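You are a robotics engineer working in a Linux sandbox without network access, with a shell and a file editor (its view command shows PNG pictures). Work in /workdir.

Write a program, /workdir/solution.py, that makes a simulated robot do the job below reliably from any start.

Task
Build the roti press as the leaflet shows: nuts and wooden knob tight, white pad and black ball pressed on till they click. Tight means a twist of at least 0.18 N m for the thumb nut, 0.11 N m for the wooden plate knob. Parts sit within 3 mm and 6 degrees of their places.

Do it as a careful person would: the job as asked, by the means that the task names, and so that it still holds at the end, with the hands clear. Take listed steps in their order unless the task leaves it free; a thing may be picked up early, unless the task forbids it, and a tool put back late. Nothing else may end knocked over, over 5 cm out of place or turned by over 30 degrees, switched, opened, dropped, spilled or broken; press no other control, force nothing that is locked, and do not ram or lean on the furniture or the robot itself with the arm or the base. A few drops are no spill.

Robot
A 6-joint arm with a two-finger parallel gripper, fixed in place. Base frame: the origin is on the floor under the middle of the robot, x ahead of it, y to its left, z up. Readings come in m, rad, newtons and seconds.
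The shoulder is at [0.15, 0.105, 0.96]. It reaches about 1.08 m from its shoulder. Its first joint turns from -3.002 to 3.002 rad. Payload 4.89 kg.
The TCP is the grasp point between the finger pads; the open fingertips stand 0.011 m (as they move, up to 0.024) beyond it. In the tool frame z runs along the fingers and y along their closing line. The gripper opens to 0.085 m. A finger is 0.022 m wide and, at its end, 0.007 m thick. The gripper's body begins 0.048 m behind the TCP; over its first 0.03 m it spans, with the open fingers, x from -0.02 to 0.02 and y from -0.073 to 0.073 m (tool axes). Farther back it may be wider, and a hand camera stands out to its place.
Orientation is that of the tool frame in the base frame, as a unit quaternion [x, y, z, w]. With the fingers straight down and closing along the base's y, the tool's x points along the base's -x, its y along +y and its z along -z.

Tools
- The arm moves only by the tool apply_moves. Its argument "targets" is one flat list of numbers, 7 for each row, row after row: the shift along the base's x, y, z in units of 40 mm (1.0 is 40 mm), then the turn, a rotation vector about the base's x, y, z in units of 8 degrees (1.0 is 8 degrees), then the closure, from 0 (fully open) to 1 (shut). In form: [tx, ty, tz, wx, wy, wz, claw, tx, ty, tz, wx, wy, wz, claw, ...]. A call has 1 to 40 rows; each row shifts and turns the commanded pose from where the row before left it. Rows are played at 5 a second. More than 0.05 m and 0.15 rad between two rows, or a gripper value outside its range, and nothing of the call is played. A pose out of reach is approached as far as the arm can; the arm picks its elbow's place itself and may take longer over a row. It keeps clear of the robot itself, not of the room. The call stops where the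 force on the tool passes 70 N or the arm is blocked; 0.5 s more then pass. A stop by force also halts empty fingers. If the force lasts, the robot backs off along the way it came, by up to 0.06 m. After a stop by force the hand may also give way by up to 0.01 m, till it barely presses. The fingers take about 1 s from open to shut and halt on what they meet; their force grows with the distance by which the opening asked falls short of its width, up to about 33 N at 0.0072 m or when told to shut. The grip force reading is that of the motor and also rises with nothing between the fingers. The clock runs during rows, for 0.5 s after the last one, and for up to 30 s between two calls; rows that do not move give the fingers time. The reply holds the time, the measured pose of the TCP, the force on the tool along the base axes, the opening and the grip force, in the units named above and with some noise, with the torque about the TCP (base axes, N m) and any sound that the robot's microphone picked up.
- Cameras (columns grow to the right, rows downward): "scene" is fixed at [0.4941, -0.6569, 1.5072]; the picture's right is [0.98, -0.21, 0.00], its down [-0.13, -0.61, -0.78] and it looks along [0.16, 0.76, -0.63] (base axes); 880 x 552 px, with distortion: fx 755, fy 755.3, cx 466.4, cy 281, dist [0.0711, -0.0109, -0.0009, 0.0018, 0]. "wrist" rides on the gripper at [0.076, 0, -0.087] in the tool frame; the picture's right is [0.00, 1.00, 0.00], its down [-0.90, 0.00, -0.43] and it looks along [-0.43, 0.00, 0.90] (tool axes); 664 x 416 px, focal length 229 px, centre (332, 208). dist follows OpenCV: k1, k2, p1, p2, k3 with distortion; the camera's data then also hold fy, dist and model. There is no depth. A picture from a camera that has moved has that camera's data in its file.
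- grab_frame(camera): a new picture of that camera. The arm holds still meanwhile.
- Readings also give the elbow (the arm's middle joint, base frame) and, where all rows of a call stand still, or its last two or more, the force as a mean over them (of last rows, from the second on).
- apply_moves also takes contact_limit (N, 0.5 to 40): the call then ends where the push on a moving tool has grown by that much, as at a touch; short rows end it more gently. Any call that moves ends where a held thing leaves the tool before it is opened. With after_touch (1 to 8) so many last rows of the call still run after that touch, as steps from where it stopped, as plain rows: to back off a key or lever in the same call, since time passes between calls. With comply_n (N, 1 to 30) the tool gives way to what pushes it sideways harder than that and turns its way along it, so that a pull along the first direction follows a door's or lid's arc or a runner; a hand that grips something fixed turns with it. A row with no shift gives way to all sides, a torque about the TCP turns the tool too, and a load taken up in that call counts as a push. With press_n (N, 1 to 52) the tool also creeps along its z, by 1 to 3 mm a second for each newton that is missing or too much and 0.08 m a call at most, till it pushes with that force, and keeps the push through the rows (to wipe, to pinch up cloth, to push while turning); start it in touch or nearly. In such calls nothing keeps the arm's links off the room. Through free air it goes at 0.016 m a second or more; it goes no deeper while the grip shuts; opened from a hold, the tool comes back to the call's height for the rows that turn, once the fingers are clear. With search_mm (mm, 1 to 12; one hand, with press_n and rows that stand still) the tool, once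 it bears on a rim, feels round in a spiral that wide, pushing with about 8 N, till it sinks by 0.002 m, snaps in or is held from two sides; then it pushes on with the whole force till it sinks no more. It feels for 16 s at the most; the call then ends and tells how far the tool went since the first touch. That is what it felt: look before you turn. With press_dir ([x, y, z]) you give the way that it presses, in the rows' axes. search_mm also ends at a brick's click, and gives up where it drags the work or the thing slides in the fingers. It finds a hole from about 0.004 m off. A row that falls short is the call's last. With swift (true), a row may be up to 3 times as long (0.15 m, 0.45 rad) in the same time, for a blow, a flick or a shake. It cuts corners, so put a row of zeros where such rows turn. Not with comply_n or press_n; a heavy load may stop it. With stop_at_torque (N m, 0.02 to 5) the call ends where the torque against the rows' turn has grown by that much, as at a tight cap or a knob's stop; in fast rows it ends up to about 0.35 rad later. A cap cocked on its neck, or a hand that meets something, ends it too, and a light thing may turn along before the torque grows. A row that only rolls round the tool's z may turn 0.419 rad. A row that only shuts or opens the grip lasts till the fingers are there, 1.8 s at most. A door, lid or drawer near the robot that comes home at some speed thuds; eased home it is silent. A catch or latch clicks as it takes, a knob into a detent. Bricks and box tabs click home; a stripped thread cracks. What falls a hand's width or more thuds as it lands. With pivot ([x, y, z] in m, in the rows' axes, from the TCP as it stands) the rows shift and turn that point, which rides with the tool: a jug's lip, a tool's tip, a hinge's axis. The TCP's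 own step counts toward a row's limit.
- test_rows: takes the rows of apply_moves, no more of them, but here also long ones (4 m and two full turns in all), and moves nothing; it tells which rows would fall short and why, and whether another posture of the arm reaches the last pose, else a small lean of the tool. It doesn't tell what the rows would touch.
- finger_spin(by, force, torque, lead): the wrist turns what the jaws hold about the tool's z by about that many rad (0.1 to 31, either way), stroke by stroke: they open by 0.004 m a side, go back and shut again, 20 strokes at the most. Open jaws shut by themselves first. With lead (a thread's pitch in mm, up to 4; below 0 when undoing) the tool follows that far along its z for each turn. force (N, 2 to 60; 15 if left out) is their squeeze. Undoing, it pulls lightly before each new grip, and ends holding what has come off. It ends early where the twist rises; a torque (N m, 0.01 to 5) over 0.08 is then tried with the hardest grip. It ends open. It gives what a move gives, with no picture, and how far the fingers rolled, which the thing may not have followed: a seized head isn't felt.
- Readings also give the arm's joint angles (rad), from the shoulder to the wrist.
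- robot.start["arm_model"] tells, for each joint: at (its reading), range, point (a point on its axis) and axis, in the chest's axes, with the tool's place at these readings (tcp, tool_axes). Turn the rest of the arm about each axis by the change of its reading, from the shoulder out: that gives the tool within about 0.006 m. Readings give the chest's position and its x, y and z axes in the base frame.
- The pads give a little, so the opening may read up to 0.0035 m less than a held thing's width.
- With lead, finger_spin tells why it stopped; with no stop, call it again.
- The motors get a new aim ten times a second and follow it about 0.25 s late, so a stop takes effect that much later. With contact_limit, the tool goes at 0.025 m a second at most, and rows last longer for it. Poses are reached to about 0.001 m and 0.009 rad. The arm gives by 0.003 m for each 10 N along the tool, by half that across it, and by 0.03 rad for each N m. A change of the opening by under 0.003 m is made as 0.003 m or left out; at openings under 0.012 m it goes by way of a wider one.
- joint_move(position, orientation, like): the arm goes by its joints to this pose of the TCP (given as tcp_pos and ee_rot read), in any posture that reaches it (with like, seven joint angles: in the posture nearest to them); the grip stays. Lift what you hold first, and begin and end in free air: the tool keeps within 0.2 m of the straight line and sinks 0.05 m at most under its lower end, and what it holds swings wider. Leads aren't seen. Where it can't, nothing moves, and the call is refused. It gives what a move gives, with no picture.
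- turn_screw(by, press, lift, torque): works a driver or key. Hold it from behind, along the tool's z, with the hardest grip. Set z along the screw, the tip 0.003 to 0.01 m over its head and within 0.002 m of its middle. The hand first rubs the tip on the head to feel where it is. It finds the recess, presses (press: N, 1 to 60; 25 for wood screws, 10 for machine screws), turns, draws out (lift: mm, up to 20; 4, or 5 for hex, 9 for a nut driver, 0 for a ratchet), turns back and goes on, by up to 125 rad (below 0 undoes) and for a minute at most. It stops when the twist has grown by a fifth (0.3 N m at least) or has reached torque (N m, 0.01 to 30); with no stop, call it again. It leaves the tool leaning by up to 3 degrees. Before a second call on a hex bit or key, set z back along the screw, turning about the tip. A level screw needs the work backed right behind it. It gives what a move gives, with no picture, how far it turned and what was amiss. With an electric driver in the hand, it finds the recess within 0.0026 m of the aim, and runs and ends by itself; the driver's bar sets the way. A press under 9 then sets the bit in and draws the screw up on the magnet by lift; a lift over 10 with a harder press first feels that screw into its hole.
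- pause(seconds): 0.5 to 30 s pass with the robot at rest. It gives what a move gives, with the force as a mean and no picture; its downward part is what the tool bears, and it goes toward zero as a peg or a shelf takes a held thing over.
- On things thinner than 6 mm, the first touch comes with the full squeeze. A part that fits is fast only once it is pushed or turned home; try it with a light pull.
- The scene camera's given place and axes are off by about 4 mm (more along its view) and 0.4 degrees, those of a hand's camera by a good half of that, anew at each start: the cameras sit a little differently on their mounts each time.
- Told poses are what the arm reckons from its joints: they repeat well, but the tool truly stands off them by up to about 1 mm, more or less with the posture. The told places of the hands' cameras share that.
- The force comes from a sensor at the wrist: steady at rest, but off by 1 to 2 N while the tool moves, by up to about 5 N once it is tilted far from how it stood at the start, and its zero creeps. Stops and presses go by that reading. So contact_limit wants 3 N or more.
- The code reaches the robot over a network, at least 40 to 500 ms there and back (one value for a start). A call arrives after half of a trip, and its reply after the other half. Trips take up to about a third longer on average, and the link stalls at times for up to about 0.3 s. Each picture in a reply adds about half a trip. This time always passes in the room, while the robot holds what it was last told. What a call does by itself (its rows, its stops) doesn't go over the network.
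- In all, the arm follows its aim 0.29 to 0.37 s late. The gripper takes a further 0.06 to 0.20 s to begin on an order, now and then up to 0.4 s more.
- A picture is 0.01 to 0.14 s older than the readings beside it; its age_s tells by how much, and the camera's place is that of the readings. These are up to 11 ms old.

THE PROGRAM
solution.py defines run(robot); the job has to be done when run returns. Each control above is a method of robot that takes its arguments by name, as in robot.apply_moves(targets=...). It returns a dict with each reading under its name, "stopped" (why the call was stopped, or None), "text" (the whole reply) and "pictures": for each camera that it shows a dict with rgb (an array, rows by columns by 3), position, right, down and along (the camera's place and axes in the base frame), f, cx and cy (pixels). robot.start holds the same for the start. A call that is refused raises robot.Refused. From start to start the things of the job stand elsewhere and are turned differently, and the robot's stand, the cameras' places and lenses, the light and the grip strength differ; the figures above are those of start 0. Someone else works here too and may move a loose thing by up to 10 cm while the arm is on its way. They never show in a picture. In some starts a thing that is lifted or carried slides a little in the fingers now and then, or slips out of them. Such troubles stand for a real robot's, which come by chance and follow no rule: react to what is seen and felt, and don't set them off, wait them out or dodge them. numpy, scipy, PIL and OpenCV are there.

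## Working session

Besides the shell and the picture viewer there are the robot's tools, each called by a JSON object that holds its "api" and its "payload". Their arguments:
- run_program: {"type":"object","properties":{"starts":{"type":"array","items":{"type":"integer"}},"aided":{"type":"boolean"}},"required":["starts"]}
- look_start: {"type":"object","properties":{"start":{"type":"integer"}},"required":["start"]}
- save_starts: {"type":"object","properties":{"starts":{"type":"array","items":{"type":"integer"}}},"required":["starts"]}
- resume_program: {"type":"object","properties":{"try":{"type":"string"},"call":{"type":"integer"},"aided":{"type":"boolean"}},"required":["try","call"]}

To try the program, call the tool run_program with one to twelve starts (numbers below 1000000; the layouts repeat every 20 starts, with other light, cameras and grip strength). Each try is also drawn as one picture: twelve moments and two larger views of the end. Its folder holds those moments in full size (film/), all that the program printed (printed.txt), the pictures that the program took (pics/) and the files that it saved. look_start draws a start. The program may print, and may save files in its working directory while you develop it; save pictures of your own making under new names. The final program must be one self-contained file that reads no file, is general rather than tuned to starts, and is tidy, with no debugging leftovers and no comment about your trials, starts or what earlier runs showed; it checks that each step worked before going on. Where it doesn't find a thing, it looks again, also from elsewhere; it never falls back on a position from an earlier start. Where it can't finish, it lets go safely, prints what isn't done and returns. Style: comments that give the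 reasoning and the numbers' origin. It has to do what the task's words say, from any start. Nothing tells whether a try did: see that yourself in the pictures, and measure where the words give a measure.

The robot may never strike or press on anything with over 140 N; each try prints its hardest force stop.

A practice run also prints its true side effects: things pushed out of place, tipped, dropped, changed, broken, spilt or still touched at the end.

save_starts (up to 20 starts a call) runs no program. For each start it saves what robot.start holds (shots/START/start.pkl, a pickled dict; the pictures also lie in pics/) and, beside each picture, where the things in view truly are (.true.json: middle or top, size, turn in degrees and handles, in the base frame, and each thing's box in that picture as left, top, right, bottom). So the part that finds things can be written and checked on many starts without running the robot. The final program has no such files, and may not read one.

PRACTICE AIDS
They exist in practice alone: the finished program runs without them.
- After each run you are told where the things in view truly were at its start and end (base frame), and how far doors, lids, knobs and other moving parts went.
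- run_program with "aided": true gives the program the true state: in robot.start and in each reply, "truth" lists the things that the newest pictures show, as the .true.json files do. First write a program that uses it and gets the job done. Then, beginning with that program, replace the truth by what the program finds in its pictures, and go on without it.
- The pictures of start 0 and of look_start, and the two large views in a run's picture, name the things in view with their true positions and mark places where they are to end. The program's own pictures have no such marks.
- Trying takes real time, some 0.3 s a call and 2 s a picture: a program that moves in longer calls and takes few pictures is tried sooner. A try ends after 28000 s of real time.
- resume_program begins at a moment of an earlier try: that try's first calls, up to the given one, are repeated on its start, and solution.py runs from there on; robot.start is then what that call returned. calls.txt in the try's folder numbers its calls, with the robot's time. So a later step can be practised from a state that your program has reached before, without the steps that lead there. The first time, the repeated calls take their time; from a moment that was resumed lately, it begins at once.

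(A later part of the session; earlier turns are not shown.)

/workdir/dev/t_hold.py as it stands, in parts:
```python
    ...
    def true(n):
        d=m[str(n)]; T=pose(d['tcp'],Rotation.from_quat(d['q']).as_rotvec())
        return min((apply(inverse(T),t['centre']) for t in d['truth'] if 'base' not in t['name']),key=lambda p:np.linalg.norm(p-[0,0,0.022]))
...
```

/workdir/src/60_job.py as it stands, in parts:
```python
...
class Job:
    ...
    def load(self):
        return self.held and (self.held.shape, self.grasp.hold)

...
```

View /workdir/v/m.png

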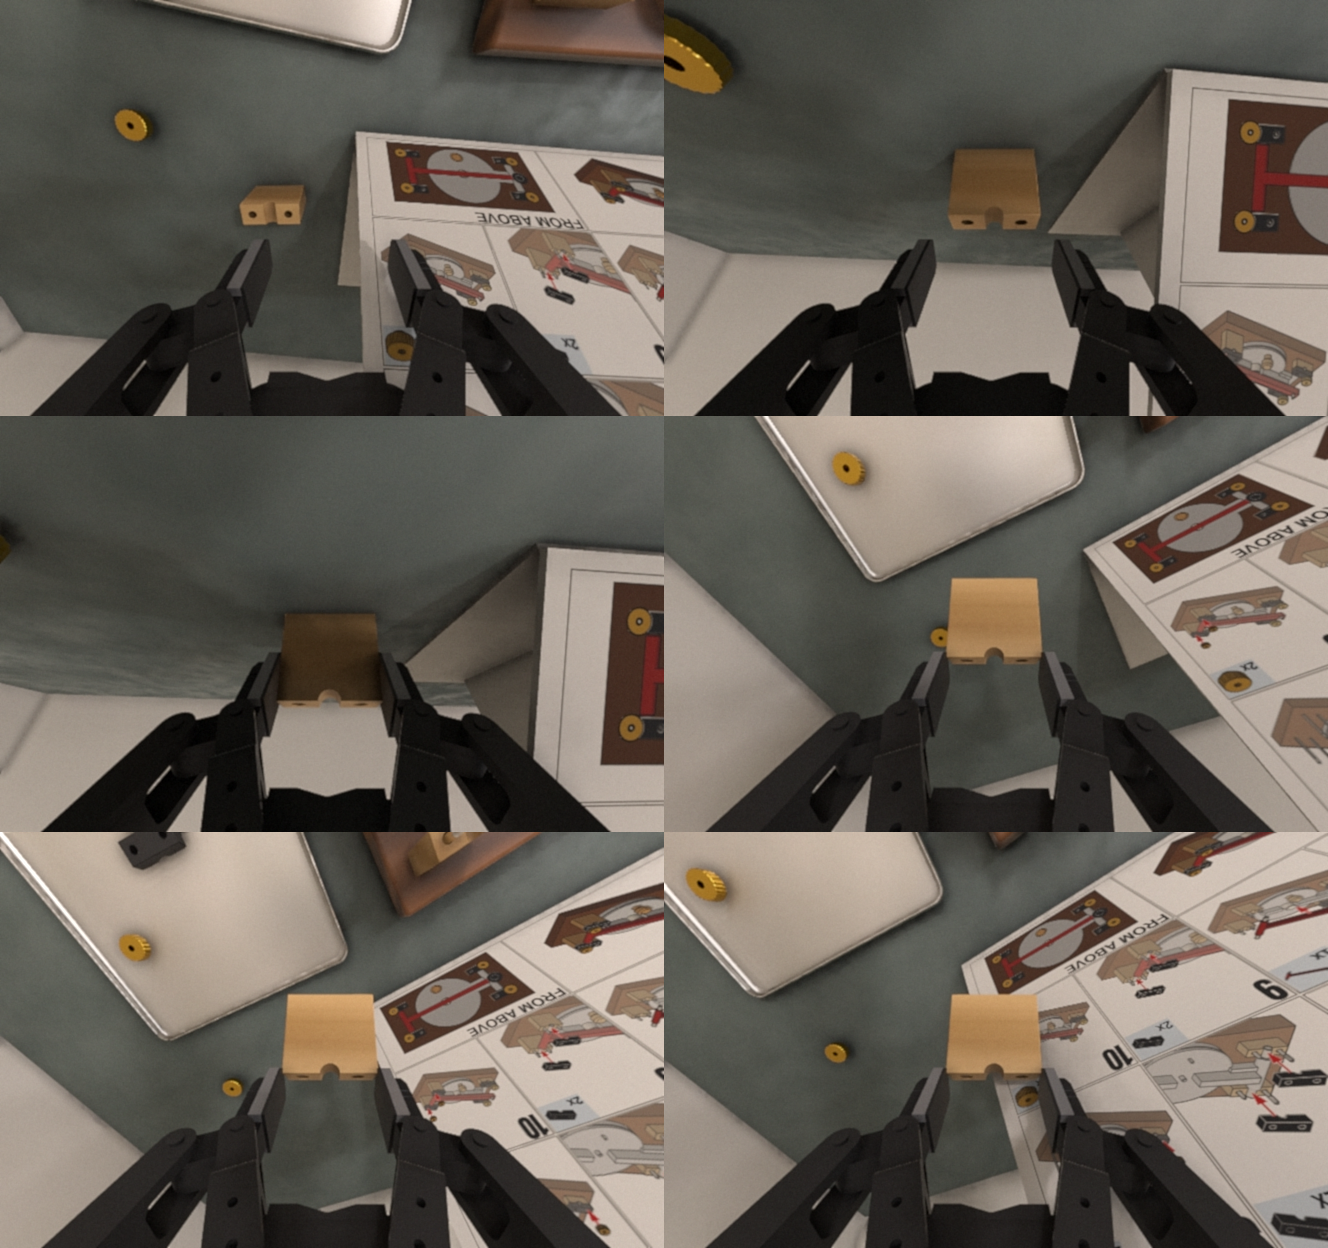

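```bash
cd /workdir; cat src/20_models.py
```

```text
# ---------------------------------------------------------------- the kit and the hand
# Sizes are in mm, measured in close pictures of the parts.  Each part's origin is the middle of
# its underside as it stands in the finished press; x runs along the press, towards the long studs.

BOARD_TOP = 32      # the blocks stand on it
DISC_TOP = 45       # the lower press plate
AXLE_X = 110        # middle of each pair of blocks, from the middle of the base
BLOCK_Y = 50
HOLE_X = 16         # stud (outer) and plain pin (inner), from the middle of a block
LOW_H, TALL_H, CAP_H = 21, 49, 13
PLATE_H, PAD_H, LEVER_H = 7, 21, 15
STICKS_OUT = 10     # how far each stud or peg stands out of the face that its part sits on
KNOB_Y, BALL_X = -50.5, -122.5
TRAY_FLOOR, TRAY_RIM = 4, 13.5


def base_shape():
    """Edges are rounded and tips are domed, so they show about 2 mm under the faces they bound."""
    shape = Shape(3)
    foot, rim = (oblong(-155, 155, -84.8, 84.8, z) for z in (0, 29.5))
    shape.loft([foot, rim, oblong(-150, 150, -80, 80, BOARD_TOP)], lines=False).loop(rim)
    shape.lathe([(75, 30), (75, 42.9), (72, 44)], lines=False).loop(circle(75, 42.9, 96))
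    for end, block in ((-1, LOW_H), (1, TALL_H)):
        top = BOARD_TOP + block + CAP_H + STICKS_OUT - 2
        for y in (-BLOCK_Y, BLOCK_Y):
            # The shanks mirror the wood; only the threaded heads and the pins' tips stand out.
            shape.lathe([(3, top - 10), (3, top)], end * (AXLE_X + HOLE_X), y, 16)
            shape.lathe([(2.8, 30), (2.8, top - 10)], end * (AXLE_X + HOLE_X), y, 8, lines=False)
            shape.lathe([(2.8, 30), (2.8, top - 12), (1.7, top - 9)], end * (AXLE_X - HOLE_X), y, 8, lines=False)
            shape.hole(end * (AXLE_X - HOLE_X), y, top - 8.9, 1.7)
    return shape


def bearing_shape(length, width, height, grooved):
    """A block has the axle's groove in its top, a cap in its underside."""
    shape = Shape().box(-length / 2, length / 2, -width / 2, width / 2, 0, height)
    for x in (-HOLE_X, HOLE_X):
        shape.hole(x, 0, height, 3.35).hole(x, 0, 0, 3.35, -UP)
    return shape.groove(height * (grooved is UP), 5.3, width / 2, grooved)


def plate_shape():
    shape = Shape(3).lathe([(75, 0), (75, PLATE_H)], sides=64)
    shape.box(18.5, 61, -6, 6, 7, 27).box(-99.5, -18.5, -6, 6, 7, 27).box(-106, -68.6, -15.4, 15.4, 2, 12.4)
    shape.roller(-AXLE_X, 8.5, 7.9, -37.5, 37.5).roller(-AXLE_X, 8.5, 4.9, -59.5, 59.5)
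    return shape.lathe([(3, 7), (3, 16)], sides=16).lathe([(2.3, 7), (2.3, 16)], 0, KNOB_Y, 16)


def lever_shape():
    shape = Shape(3).bar(-134, 103, 6.85, LEVER_H, 2.3)
    shape.roller(AXLE_X, 8, 7.8, -37.5, 37.5).roller(AXLE_X, 8, 4.9, -59.5, 59.5)
    return shape.lathe([(3.7, 15), (3.7, 24)], BALL_X, 0, 16)


def nut_shape():
    return Shape().lathe([(7, 0), (7, 6)]).lathe([(12.9, 6), (12.9, 15)]).hole(0, 0, 15, 2.85).hole(0, 0, 0, 3.2, -UP)


def knob_shape():
    return Shape().lathe([(8, 0), (8, 15.5)]).lathe([(14, 15.5), (14, 26.5), (10, 31)]).hole(0, 0, 0, 2.8, -UP)


def pad_shape():
    return Shape().lathe([(12, 0), (12, PAD_H - 1.3)]).hole(0, 0, 0, 3.8, -UP)


def ball_shape():
    shape = Shape().lathe([(9.8, 0), (9.8, 9)]).lathe([(11, 9), (14.4, 15.4), (14.4, 27.8), (8, 34.3)])
    return shape.hole(0, 0, 0, 4.2, -UP)


def tray_shape(x=165.5, y=130):
    """A rolled rim round the floor.  The corners are round, so the rim's two lines stop short of them."""
    shape = Shape(6)
    for s in (1, -1):
        shape.box(s * x, s * (x - 9), -y, y, 0, TRAY_RIM, lines=False)
        shape.box(-x, x, s * y, s * (y - 9), 0, TRAY_RIM, lines=False)
        for inset in (0, 6):
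            shape.line((s * (x - inset), 15 - y, TRAY_RIM), (s * (x - inset), y - 15, TRAY_RIM))
            shape.line((15 - x, s * (y - inset), TRAY_RIM), (x - 15, s * (y - inset), TRAY_RIM))
    return shape


def leaflet_shape():
    """An A3 sheet that leans back by 30 degrees, with the room behind it that its stand takes."""
    shape = Shape(12).loft([oblong(0, 200, -210, 210, 0), oblong(148, 152, -210, 210, 257)], lines=False)
    return shape.loop(np.array([(0, -210, 1), (0, 210, 1), (148, 210, 257), (148, -210, 257)]))


class Kind:
    """A kind of part.

    'tint' is its colour and how far that may stray, as logarithms of brightness, red over green and
    blue over green, less those of the base's steel disc.  'period' is the turn after which it looks
    the same, 0 for a round one.  A grip is (point between the pads, own axis along which the
    fingers close, width, how far the fingertips go beyond the point); the best comes first.  The
    grips are as deep as may be, so that a part that slides some way is still held.  'weight' is
    the most that it weighs, in newtons.
    """

    def __init__(self, name, count, shape, tint, period, grips, weight=1.0):
        self.name, self.count, self.shape, self.tint, self.period = name, count, shape, np.array(tint), period
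        self.weight = weight
        self.grips = [(np.array(at) * MM, axis, width * MM, beyond * MM) for at, axis, width, beyond in grips]

    def lying(self, turn):
        """The pose in which it lies on a floor after a turn (a rotation vector in degrees)."""
        T = pose(turn=np.array(turn) * DEG)
        return shifted(T, -np.r_[apply(T, self.shape.middle)[:2], apply(T, self.shape.points)[:, 2].min()])

    @cached_property
    def rests(self):
        """The ways in which it stands by itself: upright, on a side, on an end, upside down."""
        turns = {0: [(0, 90, 0), (0, 180, 0)], np.pi: [(90, 0, 0), (0, 90, 0), (180, 0, 0)]}.get(self.period, [])
        return [np.eye(4)] + [self.lying(turn) for turn in turns]


WOOD = (-0.65, 0.21, -0.35), (0.85, 0.11, 0.2)
BLACK = (-1.45, 0.015, 0.0), (0.7, 0.085, 0.16)
BRASS = (-0.65, 0.24, -0.85), (0.9, 0.18, 0.42)
RED = (-0.65, 0.8, -0.05), (1.0, 0.5, 0.3)
WHITE = (0.0, 0.0, 0.0), (0.7, 0.1, 0.13)

LOW = Kind("low block", 2, bearing_shape(51.8, 19.8, LOW_H, UP), WOOD, np.pi,
           [((0, 0, 13), 1, 20, 9), ((0, 0, 13), 0, 52, 9)])
TALL = Kind("tall block", 2, bearing_shape(51.8, 19.8, TALL_H, UP), WOOD, np.pi,
            [((0, 0, 38), 1, 20, 10), ((0, 0, 38), 0, 52, 10)])
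CAP = Kind("cap", 4, bearing_shape(51.4, 19.4, CAP_H, -UP), BLACK, np.pi,
           [((0, 0, 7.5), 0, 52, 5.4), ((0, 0, 7.5), 1, 20, 5.4)])
PLATE = Kind("upper plate", 1, plate_shape(), WHITE, 2 * np.pi, [((-30, 0, 19), 1, 14, 8)], weight=6.0)
LEVER = Kind("lever", 1, lever_shape(), RED, 2 * np.pi, [((20, 0, 8), 1, 14, 5.9)], weight=2.6)
NUT = Kind("thumb nut", 4, nut_shape(), BRASS, 0, [((0, 0, 10.5), 1, 26, 8.4)])
KNOB = Kind("wooden knob", 1, knob_shape(), WOOD, 0, [((0, 0, 21), 1, 28, 11)])
PAD = Kind("white pad", 1, pad_shape(), WHITE, 0, [((0, 0, 13), 1, 24, 9)])
BALL = Kind("black ball", 1, ball_shape(), BLACK, 0, [((0, 0, 22), 1, 32, 13)])
KINDS = (PLATE, LEVER, LOW, TALL, CAP, NUT, KNOB, PAD, BALL)

BASE_SHAPE, LEAFLET_SHAPE, TRAY_SHAPE = base_shape(), leaflet_shape(), tray_shape()
NEAR_SEAT = Shape().lathe([(45, 0), (45, 50)], sides=12, lines=False)
DISC_SHAPE = Shape(3).loop(circle(75, 0, 96))

# The hand camera in tool axes, as the robot's description gives it.
CAMERA_ON_TOOL = pose((0.07575, 0, -0.087), Rotation.from_euler("YZ", (-25.57, 90), degrees=True).as_rotvec())


def finger_reach(opening):
    """How far the fingertips stand beyond the TCP: they swing on 57.5 mm links, 11 mm when open."""
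    return np.sqrt(0.0575 ** 2 - (opening / 2 - 0.0055) ** 2) - 0.033


@lru_cache(None)
def fingers_in_view(opening_mm):
    """The fingers and their links, drawn amply, for masking them in the hand camera's pictures."""
    half, tip = opening_mm / 2, finger_reach(opening_mm * MM) / MM
    shape = Shape()
    for s in (1, -1):
        shape.loft([oblong(-11, 11, s * half, s * (half + 7), tip),
                    oblong(-11, 11, s * half, s * (half + 19), tip - 38)], lines=False)
        shape.loft([oblong(-20, 20, s * (half - 1), s * (half + 40), tip - 38),
                    oblong(-20, 20, 0, s * 75, -70)], lines=False)
    return shape


@lru_cache(None)
def hand_shape(opening_mm):
    """The whole hand, for keeping clear: fingers, links, body, camera, and the box opposite the camera."""
    half, tip = opening_mm / 2, finger_reach(opening_mm * MM) / MM
    shape = Shape()
    for s in (1, -1):
        for rings in ([(9, 7, tip), (11, 7, tip - 3), (11, 7, tip - 8)], [(11, 14, tip - 8), (11, 17, tip - 37)]):
            shape.loft([oblong(-x, x, s * half, s * (half + thick), z) for x, thick, z in rings], lines=False)
        shape.loft([oblong(-20, 20, s * half, s * (half + 30), tip - 37), oblong(-20, 20, 0, s * 73, -50),
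                    oblong(-20, 20, 0, s * 73, -95)], lines=False)
    shape.lathe([(41, -150), (41, -85)], sides=12, lines=False).box(-63, -37, -22, 22, -148, -88, lines=False)
    return shape.loft([oblong(37, 106, -19, 19, -125), oblong(58, 106, -19, 19, -92),
                       oblong(72, 93, -19, 19, -76)], lines=False)
```

```bash
cd /workdir; grep -h -B0 "in hand" runs/0[12]*/trace.txt | grep "slid True" | cut -c1-120 | head -80; ls runs | wc -l
```

```text
    in hand [ 1.1   0.   -0.36] 0.57 slid True
    in hand [0.36 0.   1.11] 0.89 slid True
    in hand [1.08 0.   2.87] 0.92 slid True
    in hand [-3.81  0.   -1.37] 0.86 slid True
    in hand [0.22 0.   2.24] 0.99 slid True
    in hand [ 1.78  0.   -1.82] 0.91 slid True
    in hand [-1.18  0.   -0.48] 0.93 slid True
    in hand [-0.18  0.    3.59] 0.69 slid True
    in hand [0.03 0.   6.29] 0.94 slid True
    in hand [-5.64  0.   -0.39] 0.95 slid True
    in hand [ 2.26  0.   -2.57] 0.78 slid True
    in hand [-0.9   0.    0.11] 0.88 slid True
    in hand [-4.83  0.   -0.85] 0.82 slid True
    in hand [ 2.76  0.   -3.  ] 0.68 slid True
    in hand [-0.73  0.    2.06] 0.79 slid True
    in hand [-0.23  0.   -0.92] 0.65 slid True
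    in hand [-7.1   0.    4.03] 0.97 slid True
    in hand [-0.06  0.    7.32] 0.98 slid True
    in hand [0.67 0.   4.14] 0.81 slid True
    in hand [-1.04  0.    0.42] 0.97 slid True
    in hand [-0.18  0.    2.63] 0.68 slid True
    in hand [ 0.9  0.  -3.2] 0.89 slid True
98
```

```bash
cd /workdir; ls runs | tr '\n' ' '; echo; ls dev; for r in runs/*_start5 runs/*_start25 runs/*_start45 runs/*_start65; do echo == $r; cat $r/printed.txt | cut -c1-200 | head -30; done
```

```text
002_start4 003_start4 004_start4 005_start4 006_start4 007_start4 008_start0 008_start1 008_start2 008_start3 008_start5 008_start6 009_start0 009_start1 009_start2 009_start6 010_start3 010_start5 010_start7 010_start8 011_start3 011_start5 011_start7 011_start8 012_start5 013_start10 013_start11 013_start12 013_start13 013_start14 013_start15 013_start16 013_start17 013_start18 013_start19 013_start4 013_start9 014_start10 014_start14 014_start15 014_start17 014_start3 014_start7 015_start11 015_start12 015_start23 015_start27 015_start34 015_start35 016_start21 016_start22 016_start28 016_start29 016_start33 016_start36 017_start20 017_start24 017_start25 017_start38 017_start39 017_start43 017_start46 017_start47 017_start50 017_start51 017_start54 017_start55 018_start60 018_start63 018_start65 018_start67 018_start70 018_start71 019_start63 020_start63 021_start63 022_start13 022_start2 022_start21 022_start9 023_start12 023_start3 023_start4 023_start7 024_start72 024_start74 024_start75 024_start83 024_start84 024_start87 025_start74 026_start74 027_start77 027_start78 027_start79 027_start80 027_start81 027_start82 
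__pycache__
anom.py
b0.pkl
b1.pkl
b10.pkl
b11.pkl
b12.pkl
b13.pkl
b14.pkl
b15.pkl
b16.pkl
b17.pkl
b18.pkl
b19.pkl
b2.pkl
b3.pkl
b4.pkl
b5.pkl
b6.pkl
b7.pkl
b8.pkl
b9.pkl
build.py
cam.py
crop.py
devsol.py
doc.txt
drops.py
ed.py
ex.py
exp1.py
exp_drop.py
exp_jam.py
exp_right.py
exp_survey.py
exp_torque.py
fallen.pkl
final.py
fitdims.py
held.py
lib.py
m0.py
m1.py
m2.py
m3.py
m4.py
m5.py
measure.py
mk_fallen.py
mkbench.py
mont.py
mount4.npy
pairs.pkl
pics.py
show.py
src_v1
src_v2
src_v3
t_aim.py
t_ball.py
t_base.py
t_fallen.py
t_fallen2.py
t_far.py
t_hold.py
t_hold2.py
t_insp.py
t_leaf.py
t_plan.py
t_right.py
t_survey.py
t_tall.py
t_tray.py
t_x.py
tr.sh
undo.py
== runs/008_start5
19:56:38 19:57:09 31.3
== runs/010_start5
step 2: the base is no longer where it was
step 2: the base is no longer where it was
step 2: the base is no longer where it was
step 2: the base is no longer where it was
not finished: the base is no longer where it was
real 444 cpu 61 sim 293 calls 106
== runs/011_start5
trying again: something lies on the spot
trying again: the cap slipped out of the fingers
trying again: no cap is in sight
trying again: no cap is in sight
stopped: no cap is in sight
not fitted: cap, cap, thumb nut, thumb nut, wooden knob, white pad, tall block, tall block, lever, cap, cap, thumb nut, thumb nut, black ball
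real 527 cpu 45 sim 373 calls 167
== runs/012_start5
== runs/017_start25
== runs/*_start45
== runs/018_start65
trying again: the cap is stuck
trying again: no cap that can be taken is in sight
trying again: no cap that can be taken is in sight
trying again: no cap that can be taken is in sight
trying again: no cap that can be taken is in sight
stopped: no cap that can be taken is in sight
not fitted: cap, thumb nut, thumb nut, black ball
real 1264 cpu 69 sim 917 calls 438cat: 'runs/*_start45/printed.txt': No such file or directory
```

```bash
cd /workdir; python3 - <<'E'
from PIL import Image
import numpy as np
ns=[362,364,366,394]
ims=[Image.open(f'runs/027_start77/pics/{n}_wrist.png').convert('RGB') for n in ns]
W,H=ims[0].size
m=Image.new('RGB',(2*W,2*H))
for i,im in enumerate(ims): m.paste(im,((i%2)*W,(i//2)*H))
m.save('v/m.png')
E
```

```text
(no output)
```

View /workdir/v/m.png

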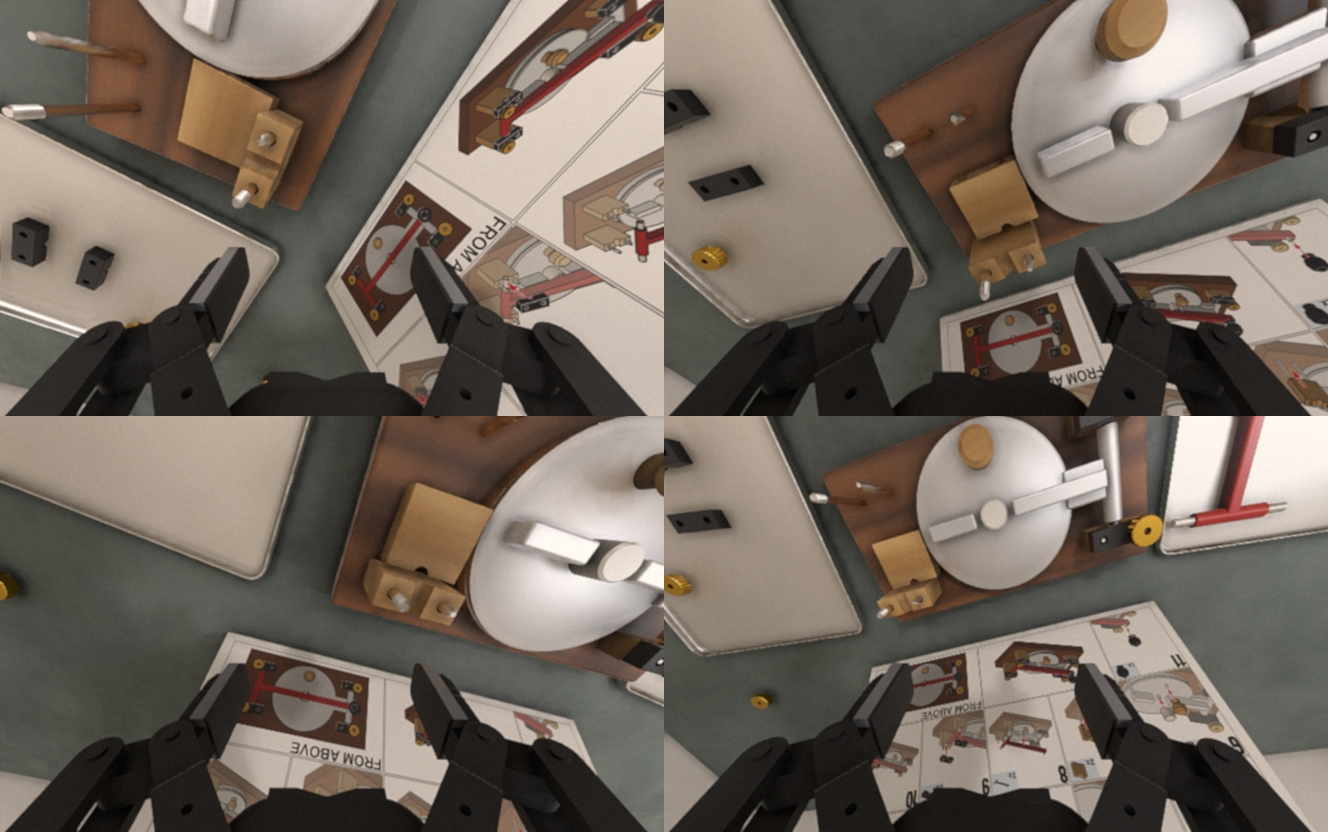

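```bash
cd /workdir; cat dev/exp_jam.py; ls runs/012_start5 runs/017_start25 | head -30; grep -v '^#' runs/012_start5/trace.txt | cut -c1-220 | tail -40; echo; grep -v '^#' runs/017_start25/trace.txt | cut -c1-200 | tail -12
```

```text
exec(open('/workdir/dev/lib.py').read())
def run(robot):
    r=Spy(robot); arm=Arm(r); arm.look()
    def tr():
        arm.look()
        for t in r.truth or []:
            if 'tray' in t['name'] or ('cap' in t['name'] and t['centre'][0]<0.72): r.log(t['name'],t['centre'],t['yaw'],t['tilt'])
    yaw=132.7*DEG; along=heading(yaw); C=np.array([0.6871,0.084,0.7462])
    tool=pointing(C+(0.003+finger_reach(0.052))*UP,yaw+np.pi/2)
    arm.aim_fingers(0.064)
    arm.move(raised(tool,0.2),raised(tool,0.025)); tr()
    arm.move(raised(tool,-0.008),rest=0,contact_limit=4)
    arm.move(raised(arm.tool,0.0015),rest=1)
    arm.grip(0,rest=2); tr()
    start=arm.tool
    tip=apply(start,(0,0,finger_reach(0.052)))-along*0.033
    axis=np.cross(along,UP)
    for a in (10,20,30,40):
        T=shifted(turned(shifted(start,0),axis*a*DEG),0)
        T=pose(tip)@pose(turn=axis*a*DEG)@pose(-tip)@start
        mid=pose(tip)@pose(turn=axis*(a-5)*DEG)@pose(-tip)@start
        arm.move(mid,T,rest=2); tr()
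    arm.move(raised(arm.tool,0.012),rest=3); tr()
    arm.move(raised(arm.tool,0.015),rest=3); tr()
runs/012_start5:
calls.txt
film
film.png
meta.json
pics
printed.txt
solution.py
trace.txt

runs/017_start25:
meta.json
pics
printed.txt
solution.py
trace.txt
    bearing cap [0.688, 0.083, 0.751] 132.0 0
    bearing cap [0.688, 0.083, 0.751] 132.0 0
    bearing cap [0.689, 0.082, 0.752] 132.0 1
    bearing cap [0.676, 0.101, 0.752] 130.0 0
    bearing cap [0.676, 0.101, 0.751] 130.0 1
    bearing cap [0.676, 0.101, 0.751] 130.0 2
    bearing cap [0.676, 0.101, 0.751] 130.0 2
    bearing cap [0.676, 0.101, 0.751] 130.0 2

    leaflet 0.81
    base [644.5 250.1 740.3 | 51.0 t0.0] 0.91 mount [ 3.18  0.55 -5.45]
```

```bash
cd /workdir; ls shots | tr '\n' ' '; python3 - <<'E'
import json,glob
for f in sorted(glob.glob('shots/5/**/*.true.json',recursive=True)):
    j=json.load(open(f)); print(f)
    for t in (j if isinstance(j,list) else j.get('things',j)):
        print('  ',{k:v for k,v in t.items() if k not in('box',)} if isinstance(t,dict) else t)
E
```

```text
0 1 10 11 12 13 14 15 16 17 18 19 2 3 4 5 6 7 8 9 shots/5/pics/000_scene.true.json
   {'name': 'roti press base', 'centre': [0.644, 0.25, 0.792], 'size': [0.31, 0.17, 0.104], 'yaw': 51.0, 'tilt': 0, 'foot_top_z': [0.74, 0.844]}
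   {'name': 'upper press plate', 'centre': [0.372, 0.49, 0.757], 'size': [0.193, 0.15, 0.027], 'yaw': -136.0, 'tilt': 0, 'foot_top_z': [0.744, 0.771]}
   {'name': 'press lever', 'centre': [0.477, 0.452, 0.757], 'size': [0.253, 0.12, 0.026], 'yaw': 44.0, 'tilt': 0, 'foot_top_z': [0.744, 0.77]}
   {'name': 'low bearing block', 'centre': [1.083, 0.287, 0.75], 'size': [0.052, 0.02, 0.021], 'yaw': -80.0, 'tilt': 0, 'foot_top_z': [0.74, 0.761]}
   {'name': 'bearing cap', 'centre': [0.8, 0.073, 0.75], 'size': [0.052, 0.02, 0.013], 'yaw': 7.0, 'tilt': 0, 'foot_top_z': [0.744, 0.757]}
   {'name': 'low bearing block', 'centre': [0.927, 0.065, 0.754], 'size': [0.052, 0.02, 0.021], 'yaw': 56.0, 'tilt': 0, 'foot_top_z': [0.744, 0.765]}
   {'name': 'bearing cap', 'centre': [0.817, -0.001, 0.75], 'size': [0.052, 0.02, 0.013], 'yaw': -47.0, 'tilt': 0, 'foot_top_z': [0.744, 0.757]}
   {'name': 'tall bearing block', 'centre': [0.908, 0.194, 0.768], 'size': [0.052, 0.02, 0.049], 'yaw': -35.0, 'tilt': 0, 'foot_top_z': [0.744, 0.793]}
   {'name': 'bearing cap', 'centre': [0.688, 0.083, 0.751], 'size': [0.052, 0.02, 0.013], 'yaw': 132.0, 'tilt': 0, 'foot_top_z': [0.745, 0.758]}
   {'name': 'tall bearing block', 'centre': [0.994, 0.224, 0.764], 'size': [0.052, 0.02, 0.049], 'yaw': 129.0, 'tilt': 0, 'foot_top_z': [0.74, 0.789]}
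   {'name': 'bearing cap', 'centre': [0.863, 0.041, 0.75], 'size': [0.052, 0.02, 0.013], 'yaw': -51.0, 'tilt': 0, 'foot_top_z': [0.744, 0.757]}
   {'name': 'thumb nut', 'centre': [0.869, -0.059, 0.751], 'size': [0.026, 0.026, 0.015], 'yaw': 132.0, 'tilt': 0, 'foot_top_z': [0.744, 0.759]}
   {'name': 'thumb nut', 'centre': [0.915, -0.017, 0.751], 'size': [0.026, 0.026, 0.015], 'yaw': 132.0, 'tilt': 0, 'foot_top_z': [0.744, 0.759]}
   {'name': 'thumb nut', 'centre': [0.961, 0.025, 0.751], 'size': [0.026, 0.026, 0.015], 'yaw': 132.0, 'tilt': 0, 'foot_top_z': [0.744, 0.759]}
   {'name': 'thumb nut', 'centre': [1.007, 0.066, 0.751], 'size': [0.026, 0.026, 0.015], 'yaw': 132.0, 'tilt': 0, 'foot_top_z': [0.744, 0.759]}
   {'name': 'pressure pad', 'centre': [0.718, 0.015, 0.754], 'size': [0.024, 0.024, 0.021], 'yaw': 132.0, 'tilt': 0, 'foot_top_z': [0.744, 0.765]}
shots/5/pics/000_wrist.true.json
   {'name': 'roti press base', 'centre': [0.644, 0.25, 0.792], 'size': [0.31, 0.17, 0.104], 'yaw': 51.0, 'tilt': 0, 'foot_top_z': [0.74, 0.844]}
   {'name': 'upper press plate', 'centre': [0.372, 0.49, 0.757], 'size': [0.193, 0.15, 0.027], 'yaw': -136.0, 'tilt': 0, 'foot_top_z': [0.744, 0.771]}
   {'name': 'press lever', 'centre': [0.477, 0.452, 0.757], 'size': [0.253, 0.12, 0.026], 'yaw': 44.0, 'tilt': 0, 'foot_top_z': [0.744, 0.77]}
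   {'name': 'low bearing block', 'centre': [1.083, 0.287, 0.75], 'size': [0.052, 0.02, 0.021], 'yaw': -80.0, 'tilt': 0, 'foot_top_z': [0.74, 0.761]}
   {'name': 'bearing cap', 'centre': [0.8, 0.073, 0.75], 'size': [0.052, 0.02, 0.013], 'yaw': 7.0, 'tilt': 0, 'foot_top_z': [0.744, 0.757]}
   {'name': 'low bearing block', 'centre': [0.927, 0.065, 0.754], 'size': [0.052, 0.02, 0.021], 'yaw': 56.0, 'tilt': 0, 'foot_top_z': [0.744, 0.765]}
   {'name': 'bearing cap', 'centre': [0.817, -0.001, 0.75], 'size': [0.052, 0.02, 0.013], 'yaw': -47.0, 'tilt': 0, 'foot_top_z': [0.744, 0.757]}
   {'name': 'tall bearing block', 'centre': [0.908, 0.194, 0.768], 'size': [0.052, 0.02, 0.049], 'yaw': -35.0, 'tilt': 0, 'foot_top_z': [0.744, 0.793]}
   {'name': 'bearing cap', 'centre': [0.688, 0.083, 0.751], 'size': [0.052, 0.02, 0.013], 'yaw': 132.0, 'tilt': 0, 'foot_top_z': [0.745, 0.758]}
   {'name': 'tall bearing block', 'centre': [0.994, 0.224, 0.764], 'size': [0.052, 0.02, 0.049], 'yaw': 129.0, 'tilt': 0, 'foot_top_z': [0.74, 0.789]}
   {'name': 'bearing cap', 'centre': [0.863, 0.041, 0.75], 'size': [0.052, 0.02, 0.013], 'yaw': -51.0, 'tilt': 0, 'foot_top_z': [0.744, 0.757]}
   {'name': 'thumb nut', 'centre': [0.869, -0.059, 0.751], 'size': [0.026, 0.026, 0.015], 'yaw': 132.0, 'tilt': 0, 'foot_top_z': [0.744, 0.759]}
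   {'name': 'thumb nut', 'centre': [0.915, -0.017, 0.751], 'size': [0.026, 0.026, 0.015], 'yaw': 132.0, 'tilt': 0, 'foot_top_z': [0.744, 0.759]}
   {'name': 'thumb nut', 'centre': [0.961, 0.025, 0.751], 'size': [0.026, 0.026, 0.015], 'yaw': 132.0, 'tilt': 0, 'foot_top_z': [0.744, 0.759]}
   {'name': 'thumb nut', 'centre': [1.007, 0.066, 0.751], 'size': [0.026, 0.026, 0.015], 'yaw': 132.0, 'tilt': 0, 'foot_top_z': [0.744, 0.759]}
   {'name': 'pressure pad', 'centre': [0.718, 0.015, 0.754], 'size': [0.024, 0.024, 0.021], 'yaw': 132.0, 'tilt': 0, 'foot_top_z': [0.744, 0.765]}
```

```bash
cd /workdir; ls runs/012_start5/pics | tr '\n' ' '; cat runs/012_start5/trace.txt | cut -c1-230 | head -50; python3 - <<'E'
from PIL import Image
import glob
fs=sorted(glob.glob('runs/012_start5/pics/*wrist.png'))
fs=[fs[i] for i in (2,3,4,6,7,9) if i<len(fs)]
ims=[Image.open(f).convert('RGB').crop((166,130,498,338)).resize((664,416),Image.LANCZOS) for f in fs]
W,H=ims[0].size
m=Image.new('RGB',(2*W,3*H))
for i,im in enumerate(ims): m.paste(im,((i%2)*W,(i//2)*H))
m.save('v/m.png')
E
```

```text
000_scene.json 000_scene.png 000_wrist.json 000_wrist.png 001_wrist.json 001_wrist.png 004_wrist.json 004_wrist.png 009_wrist.json 009_wrist.png 011_wrist.json 011_wrist.png 014_wrist.json 014_wrist.png 016_wrist.json 016_wrist.png 019_wrist.json 019_wrist.png 021_wrist.json 021_wrist.png 023_wrist.json 023_wrist.png #1 grab_frame {'camera': 'wrist'}
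#2 apply_ {'d': '26:[ 357.   -290.39 -303.62]/[  -0.     -0.   -137.41]/c0.25'} t7 [687.8  83.3 794.2] F [ 0.22  0.09 -0.14] M [0.   0.   0.02] w64.5/0
#3 grab_frame {'camera': 'wrist'}
    bearing cap [0.688, 0.083, 0.751] 132.0 0
#4 apply_ {'contact_limit': 4, 'd': '1:[  0.26   0.4  -32.32]/[ 0.21  0.08 -0.01]/c0.25'} t10 [688.1  84.  762.4] F [-0.4  0.2  0.1] M [-0.03 -0.04  0.02] w64.5/0
#5 apply_ {'d': '2:[0.  0.  1.5]/[0. 0. 0.]/c0.25'} t11 [688.3  84.  763.4] F [-0.2  0.2  0. ] M [-0.03 -0.02  0.  ] w64.5/0
#6 apply_ {'d': '3:[0. 0. 0.]/[0. 0. 0.]/c1.00'} t13 [688.4  84.1 765.1] F [-1.19  0.12  2.97] M [-0.02 -0.05 -0.01] w52.1/29
#7 grab_frame {'camera': 'wrist'}
    bearing cap [0.688, 0.083, 0.751] 132.0 0
#8 apply_ {'d': '5:[ 2.78 -3.01  5.42]/[ 7.35  6.78 -0.  ]/c1.00'} t16 [691.1  80.8 769.2] F [-1.44  1.19  0.32] M [-0.65 -0.6  -0.08] w52.7/30
#9 grab_frame {'camera': 'wrist'}
    bearing cap [0.689, 0.082, 0.752] 132.0 1
#10 apply_ {'d': '5:[ 3.25 -3.36  5.76]/[8.19 7.55 0.13]/c1.00'} t19 [695.6  76.6 781.8] F [-2.7  0.3 11.8] M [ 0.13  0.01 -0.08] w0.0/16 stopped in row 4: the held thing left the tool; the commanded pose is now the measured one
#11 grab_frame {'camera': 'wrist'}
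    bearing cap [0.676, 0.101, 0.752] 130.0 0
#12 apply_ {'d': '5:[ 3.06 -3.39 -2.93]/[5.92 5.58 0.2 ]/c1.00'} t22 [698.   74.3 780.2] F [-4.6   3.78 14.82] M [ 0.15  0.08 -0.02] w0.0/16
#13 grab_frame {'camera': 'wrist'}
    bearing cap [0.676, 0.101, 0.751] 130.0 1
#14 apply_ {'d': '5:[ 4.58 -5.43  1.33]/[7.15 6.71 0.1 ]/c1.00'} t24 [702.8  67.7 776.3] F [-0.17  0.27  1.  ] M [-0.08 -0.02 -0.07] w0.0/16
#15 grab_frame {'camera': 'wrist'}
    bearing cap [0.676, 0.101, 0.751] 130.0 2
#16 apply_ {'d': '4:[ 0.  0. 12.]/[0. 0. 0.]/c1.00'} t27 [702.9  68.2 787.9] F [-0.03  0.41  0.74] M [-0.07  0.   -0.05] w0.0/16
#17 grab_frame {'camera': 'wrist'}
    bearing cap [0.676, 0.101, 0.751] 130.0 2
#18 apply_ {'d': '4:[ 0.  0. 15.]/[0. 0. 0.]/c1.00'} t29 [703.   67.8 803.5] F [0.06 0.38 0.97] M [-0.08 -0.01 -0.07] w0.0/16
#19 grab_frame {'camera': 'wrist'}
    bearing cap [0.676, 0.101, 0.751] 130.0 2
```

View /workdir/v/m.png

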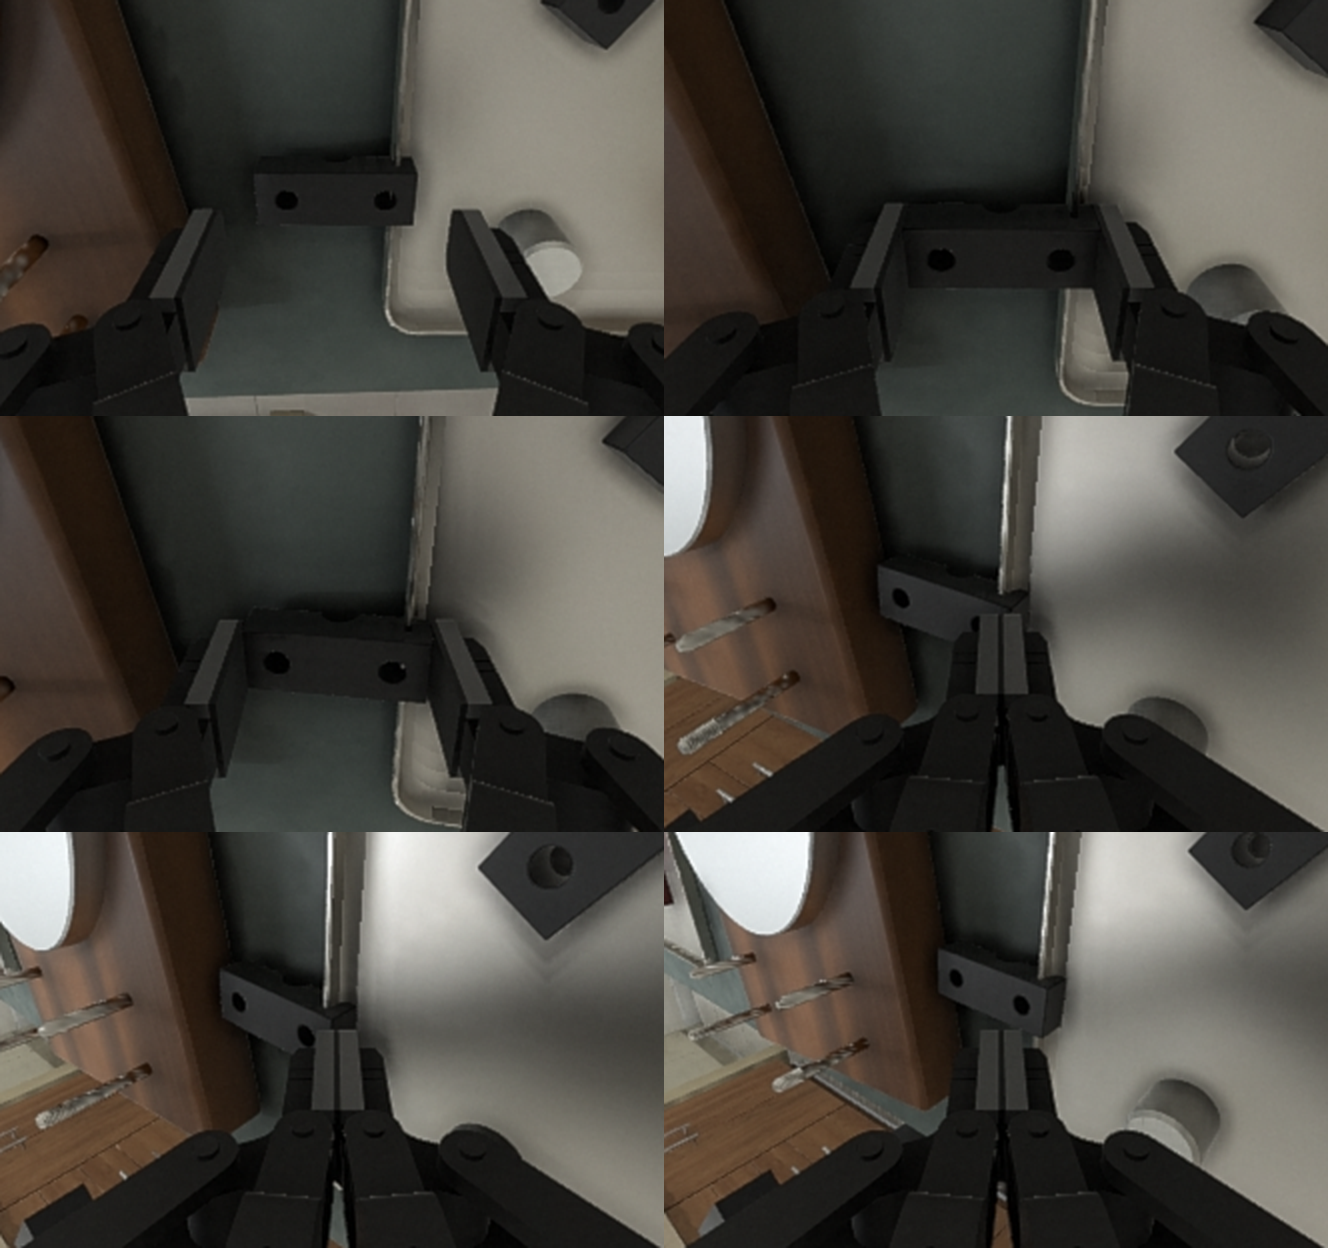

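```bash
cd /workdir; for f in $(grep -l "slipped out" runs/0*/trace.txt | grep -v "022_\|023_"); do echo "== $f"; grep -n -m1 -B9 "TROUBLE.*slipped out" $f | cut -c1-210; done
```

```text
== runs/011_start5/trace.txt
144-#99 apply_ {'d': '15:[ 87.85 -53.39  79.29]/[-0.5  -0.16 54.15]/c1.00'} t237 [781.4  71.3 934. ] F [-0.64 -0.04 -3.57] M [ 0.04  0.19 -0.24] w52.7/30
145-#100 grab_frame {'camera': 'wrist'}
146-#101 apply_ {'d': '6:[-82.3   55.09  -0.67]/[ 0.46  0.04 -0.03]/c1.00'} t240 [699.4 126.2 933.9] F [ 0.23 -0.35 -3.35] M [ 0.02 -0.1  -0.02] w52.7/30
147-#102 grab_frame {'camera': 'wrist'}
148-#103 apply_ {'d': '6:[54.46 82.74 -0.14]/[-0.13  0.1  -0.25]/c1.00'} t243 [753.8 209.1 933.9] F [-0.26 -0.06 -2.67] M [-0.34  0.   -0.48] w52.7/30
149-#104 grab_frame {'camera': 'wrist'}
150-    base again [642.7 250.7 740.5 | 51.0 t0.0] 0.82
151-    stock black ball:0.80 lever:0.73 cap:0.36 wooden knob:0.36 cap:0.35 cap:0.35 missing ['white pad']
152-#105 apply_ {'d': '15:[-238.49 -279.85  136.13]/[  0.12  -0.01 -19.65]/c1.00'} t248 [ 522.2  -62.9 1067.2] F [ 0.1  0.3 -0.2] M [-0.04  0.03 -0.02] w2.7/1 heard: thud, thud, thud, thud stopped in row 10: th
153:    TROUBLE the cap slipped out of the fingers
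== runs/014_start15/trace.txt
165-    overhead thumb nut [808.3 -198.0 744.2 | 0.0 t0.0] 0.85 [-0.11  0.12  0.  ]
166-#110 apply_ {'d': '6:[-63.18  37.1  -39.18]/[ 0.08 -0.14  0.27]/c0.55'} t208 [ 808.7 -198.3  795.2] F [ 0.15  0.17 -0.35] M [0.   0.09 0.  ] w38.0/0
167-#111 grab_frame {'camera': 'wrist'}
168-    both [808.5 -197.6 743.9 | 0.0 t0.0] 0.90 over floor -0.37 cost 0.00
169-#112 apply_ {'contact_limit': 6, 'd': '3:[  0.21  -0.66 -22.31]/[ 0.11 -0.03 -0.2 ]/c0.55'} t210 [ 809.7 -199.5  772.9] F [-0.2 -0.3  0. ] M [ 0.04 -0.03  0.01] w38.0/0
170-#113 apply_ {'d': '3:[0. 0. 0.]/[0. 0. 0.]/c1.00'} t212 [ 809.7 -199.5  772.8] F [-0.08 -0.3  -0.15] M [ 0.05 -0.01  0.  ] w25.2/35
171-#114 grab_frame {'camera': 'wrist'}
172-    gripped [0.01 0.18 0.  ] 0.75 hold [ 0.72  0.26 28.72] seen [ 0.   -0.   -0.02] 0.75
173-#115 apply_ {'d': '2:[ 0.  0. 22.]/[0. 0. 0.]/c1.00'} t214 [ 809.3 -199.2  794.9] F [ 0.3 -0.2  0. ] M [ 0.04  0.06 -0.02] w0.0/15 stopped in row 2: the held thing left the tool; the commanded pose is now t
174:    TROUBLE the thumb nut slipped out of the fingers
== runs/018_start63/trace.txt
590-    both [995.5 123.9 744.0 | 0.0 t0.0] 0.90 over floor -0.12 cost 3.17
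591-#418 apply_ {'contact_limit': 6, 'd': '3:[ -0.24   0.41 -23.27]/[ 0.13  0.01 -0.11]/c0.55'} t954 [988.4 117.9 772.2] F [-0.8  0.5 -0.4] M [-0.06 -0.12 -0.02] w38.4/0
592-#419 apply_ {'d': '3:[0. 0. 0.]/[0. 0. 0.]/c1.00'} t957 [988.5 117.9 772.5] F [-0.73  0.59 -0.45] M [-0.07 -0.11 -0.02] w25.7/41
593-#420 grab_frame {'camera': 'wrist'}
594-    gripped [-0.1   0.37  0.  ] 0.82 hold [-5.86  0.24 29.11]
595-#421 apply_ {'d': '2:[ 0.    0.   23.57]/[0. 0. 0.]/c1.00'} t958 [988.2 117.8 795.8] F [-0.7  0.7 -1. ] M [-0.09 -0.11 -0.04] w25.7/41
596-    load 0.80
597-    set down thumb nut [894.4 82.0 744.1 | -1.9 t0.0]
598-#422 apply_ {'d': '13:[-100.99  -42.04   36.82]/[ 0.07  0.06 -1.95]/c1.00'} t960 [912.2  87.7 903.7] F [-0.7  0.2 -0.9] M [ 0.   -0.11 -0.05] w0.0/30 heard: thud stopped in row 7: the held thing left the to
599:    TROUBLE the thumb nut slipped out of the fingers
== runs/024_start84/trace.txt
393-#283 grab_frame {'camera': 'wrist'}
394-    both [871.0 256.9 739.9 | 35.2 t0.0] 0.99 over floor -0.17 cost 0.02
395-#284 apply_ {'contact_limit': 6, 'd': '3:[ -0.6    0.06 -32.79]/[-0.07 -0.14  0.15]/c0.62'} t797 [871.2 256.6 792.1] F [-0.5  0.8 -0.1] M [-0.12 -0.06  0.03] w32.4/0
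396-#285 apply_ {'d': '3:[0. 0. 0.]/[0. 0. 0.]/c1.00'} t799 [871.3 256.6 792.4] F [-0.41  0.63 -0.06] M [-0.1  -0.07  0.03] w20.0/35
397-#286 grab_frame {'camera': 'wrist'}
398-    gripped [-0.19  0.45  0.  ] 0.94 hold [-0.17 -0.1  52.39]
399-#287 apply_ {'d': '2:[ 0.  0. 25.]/[0. 0. 0.]/c1.00'} t801 [871.4 256.7 817.3] F [-0.7  0.6 -1.4] M [-0.08 -0.1   0.01] w20.0/35
400-    load 1.00
401-#288 apply_ {'d': '19:[-291.74  -95.6   104.45]/[ -0.17  -0.09 -78.9 ]/c1.00'} t803 [845.5 247.9 927.3] F [-0.6  0.6 -0.8] M [-0.08 -0.06  0.03] w0.0/26 heard: thud stopped in row 5: the held thing left the
402:    TROUBLE the tall block slipped out of the fingers
```

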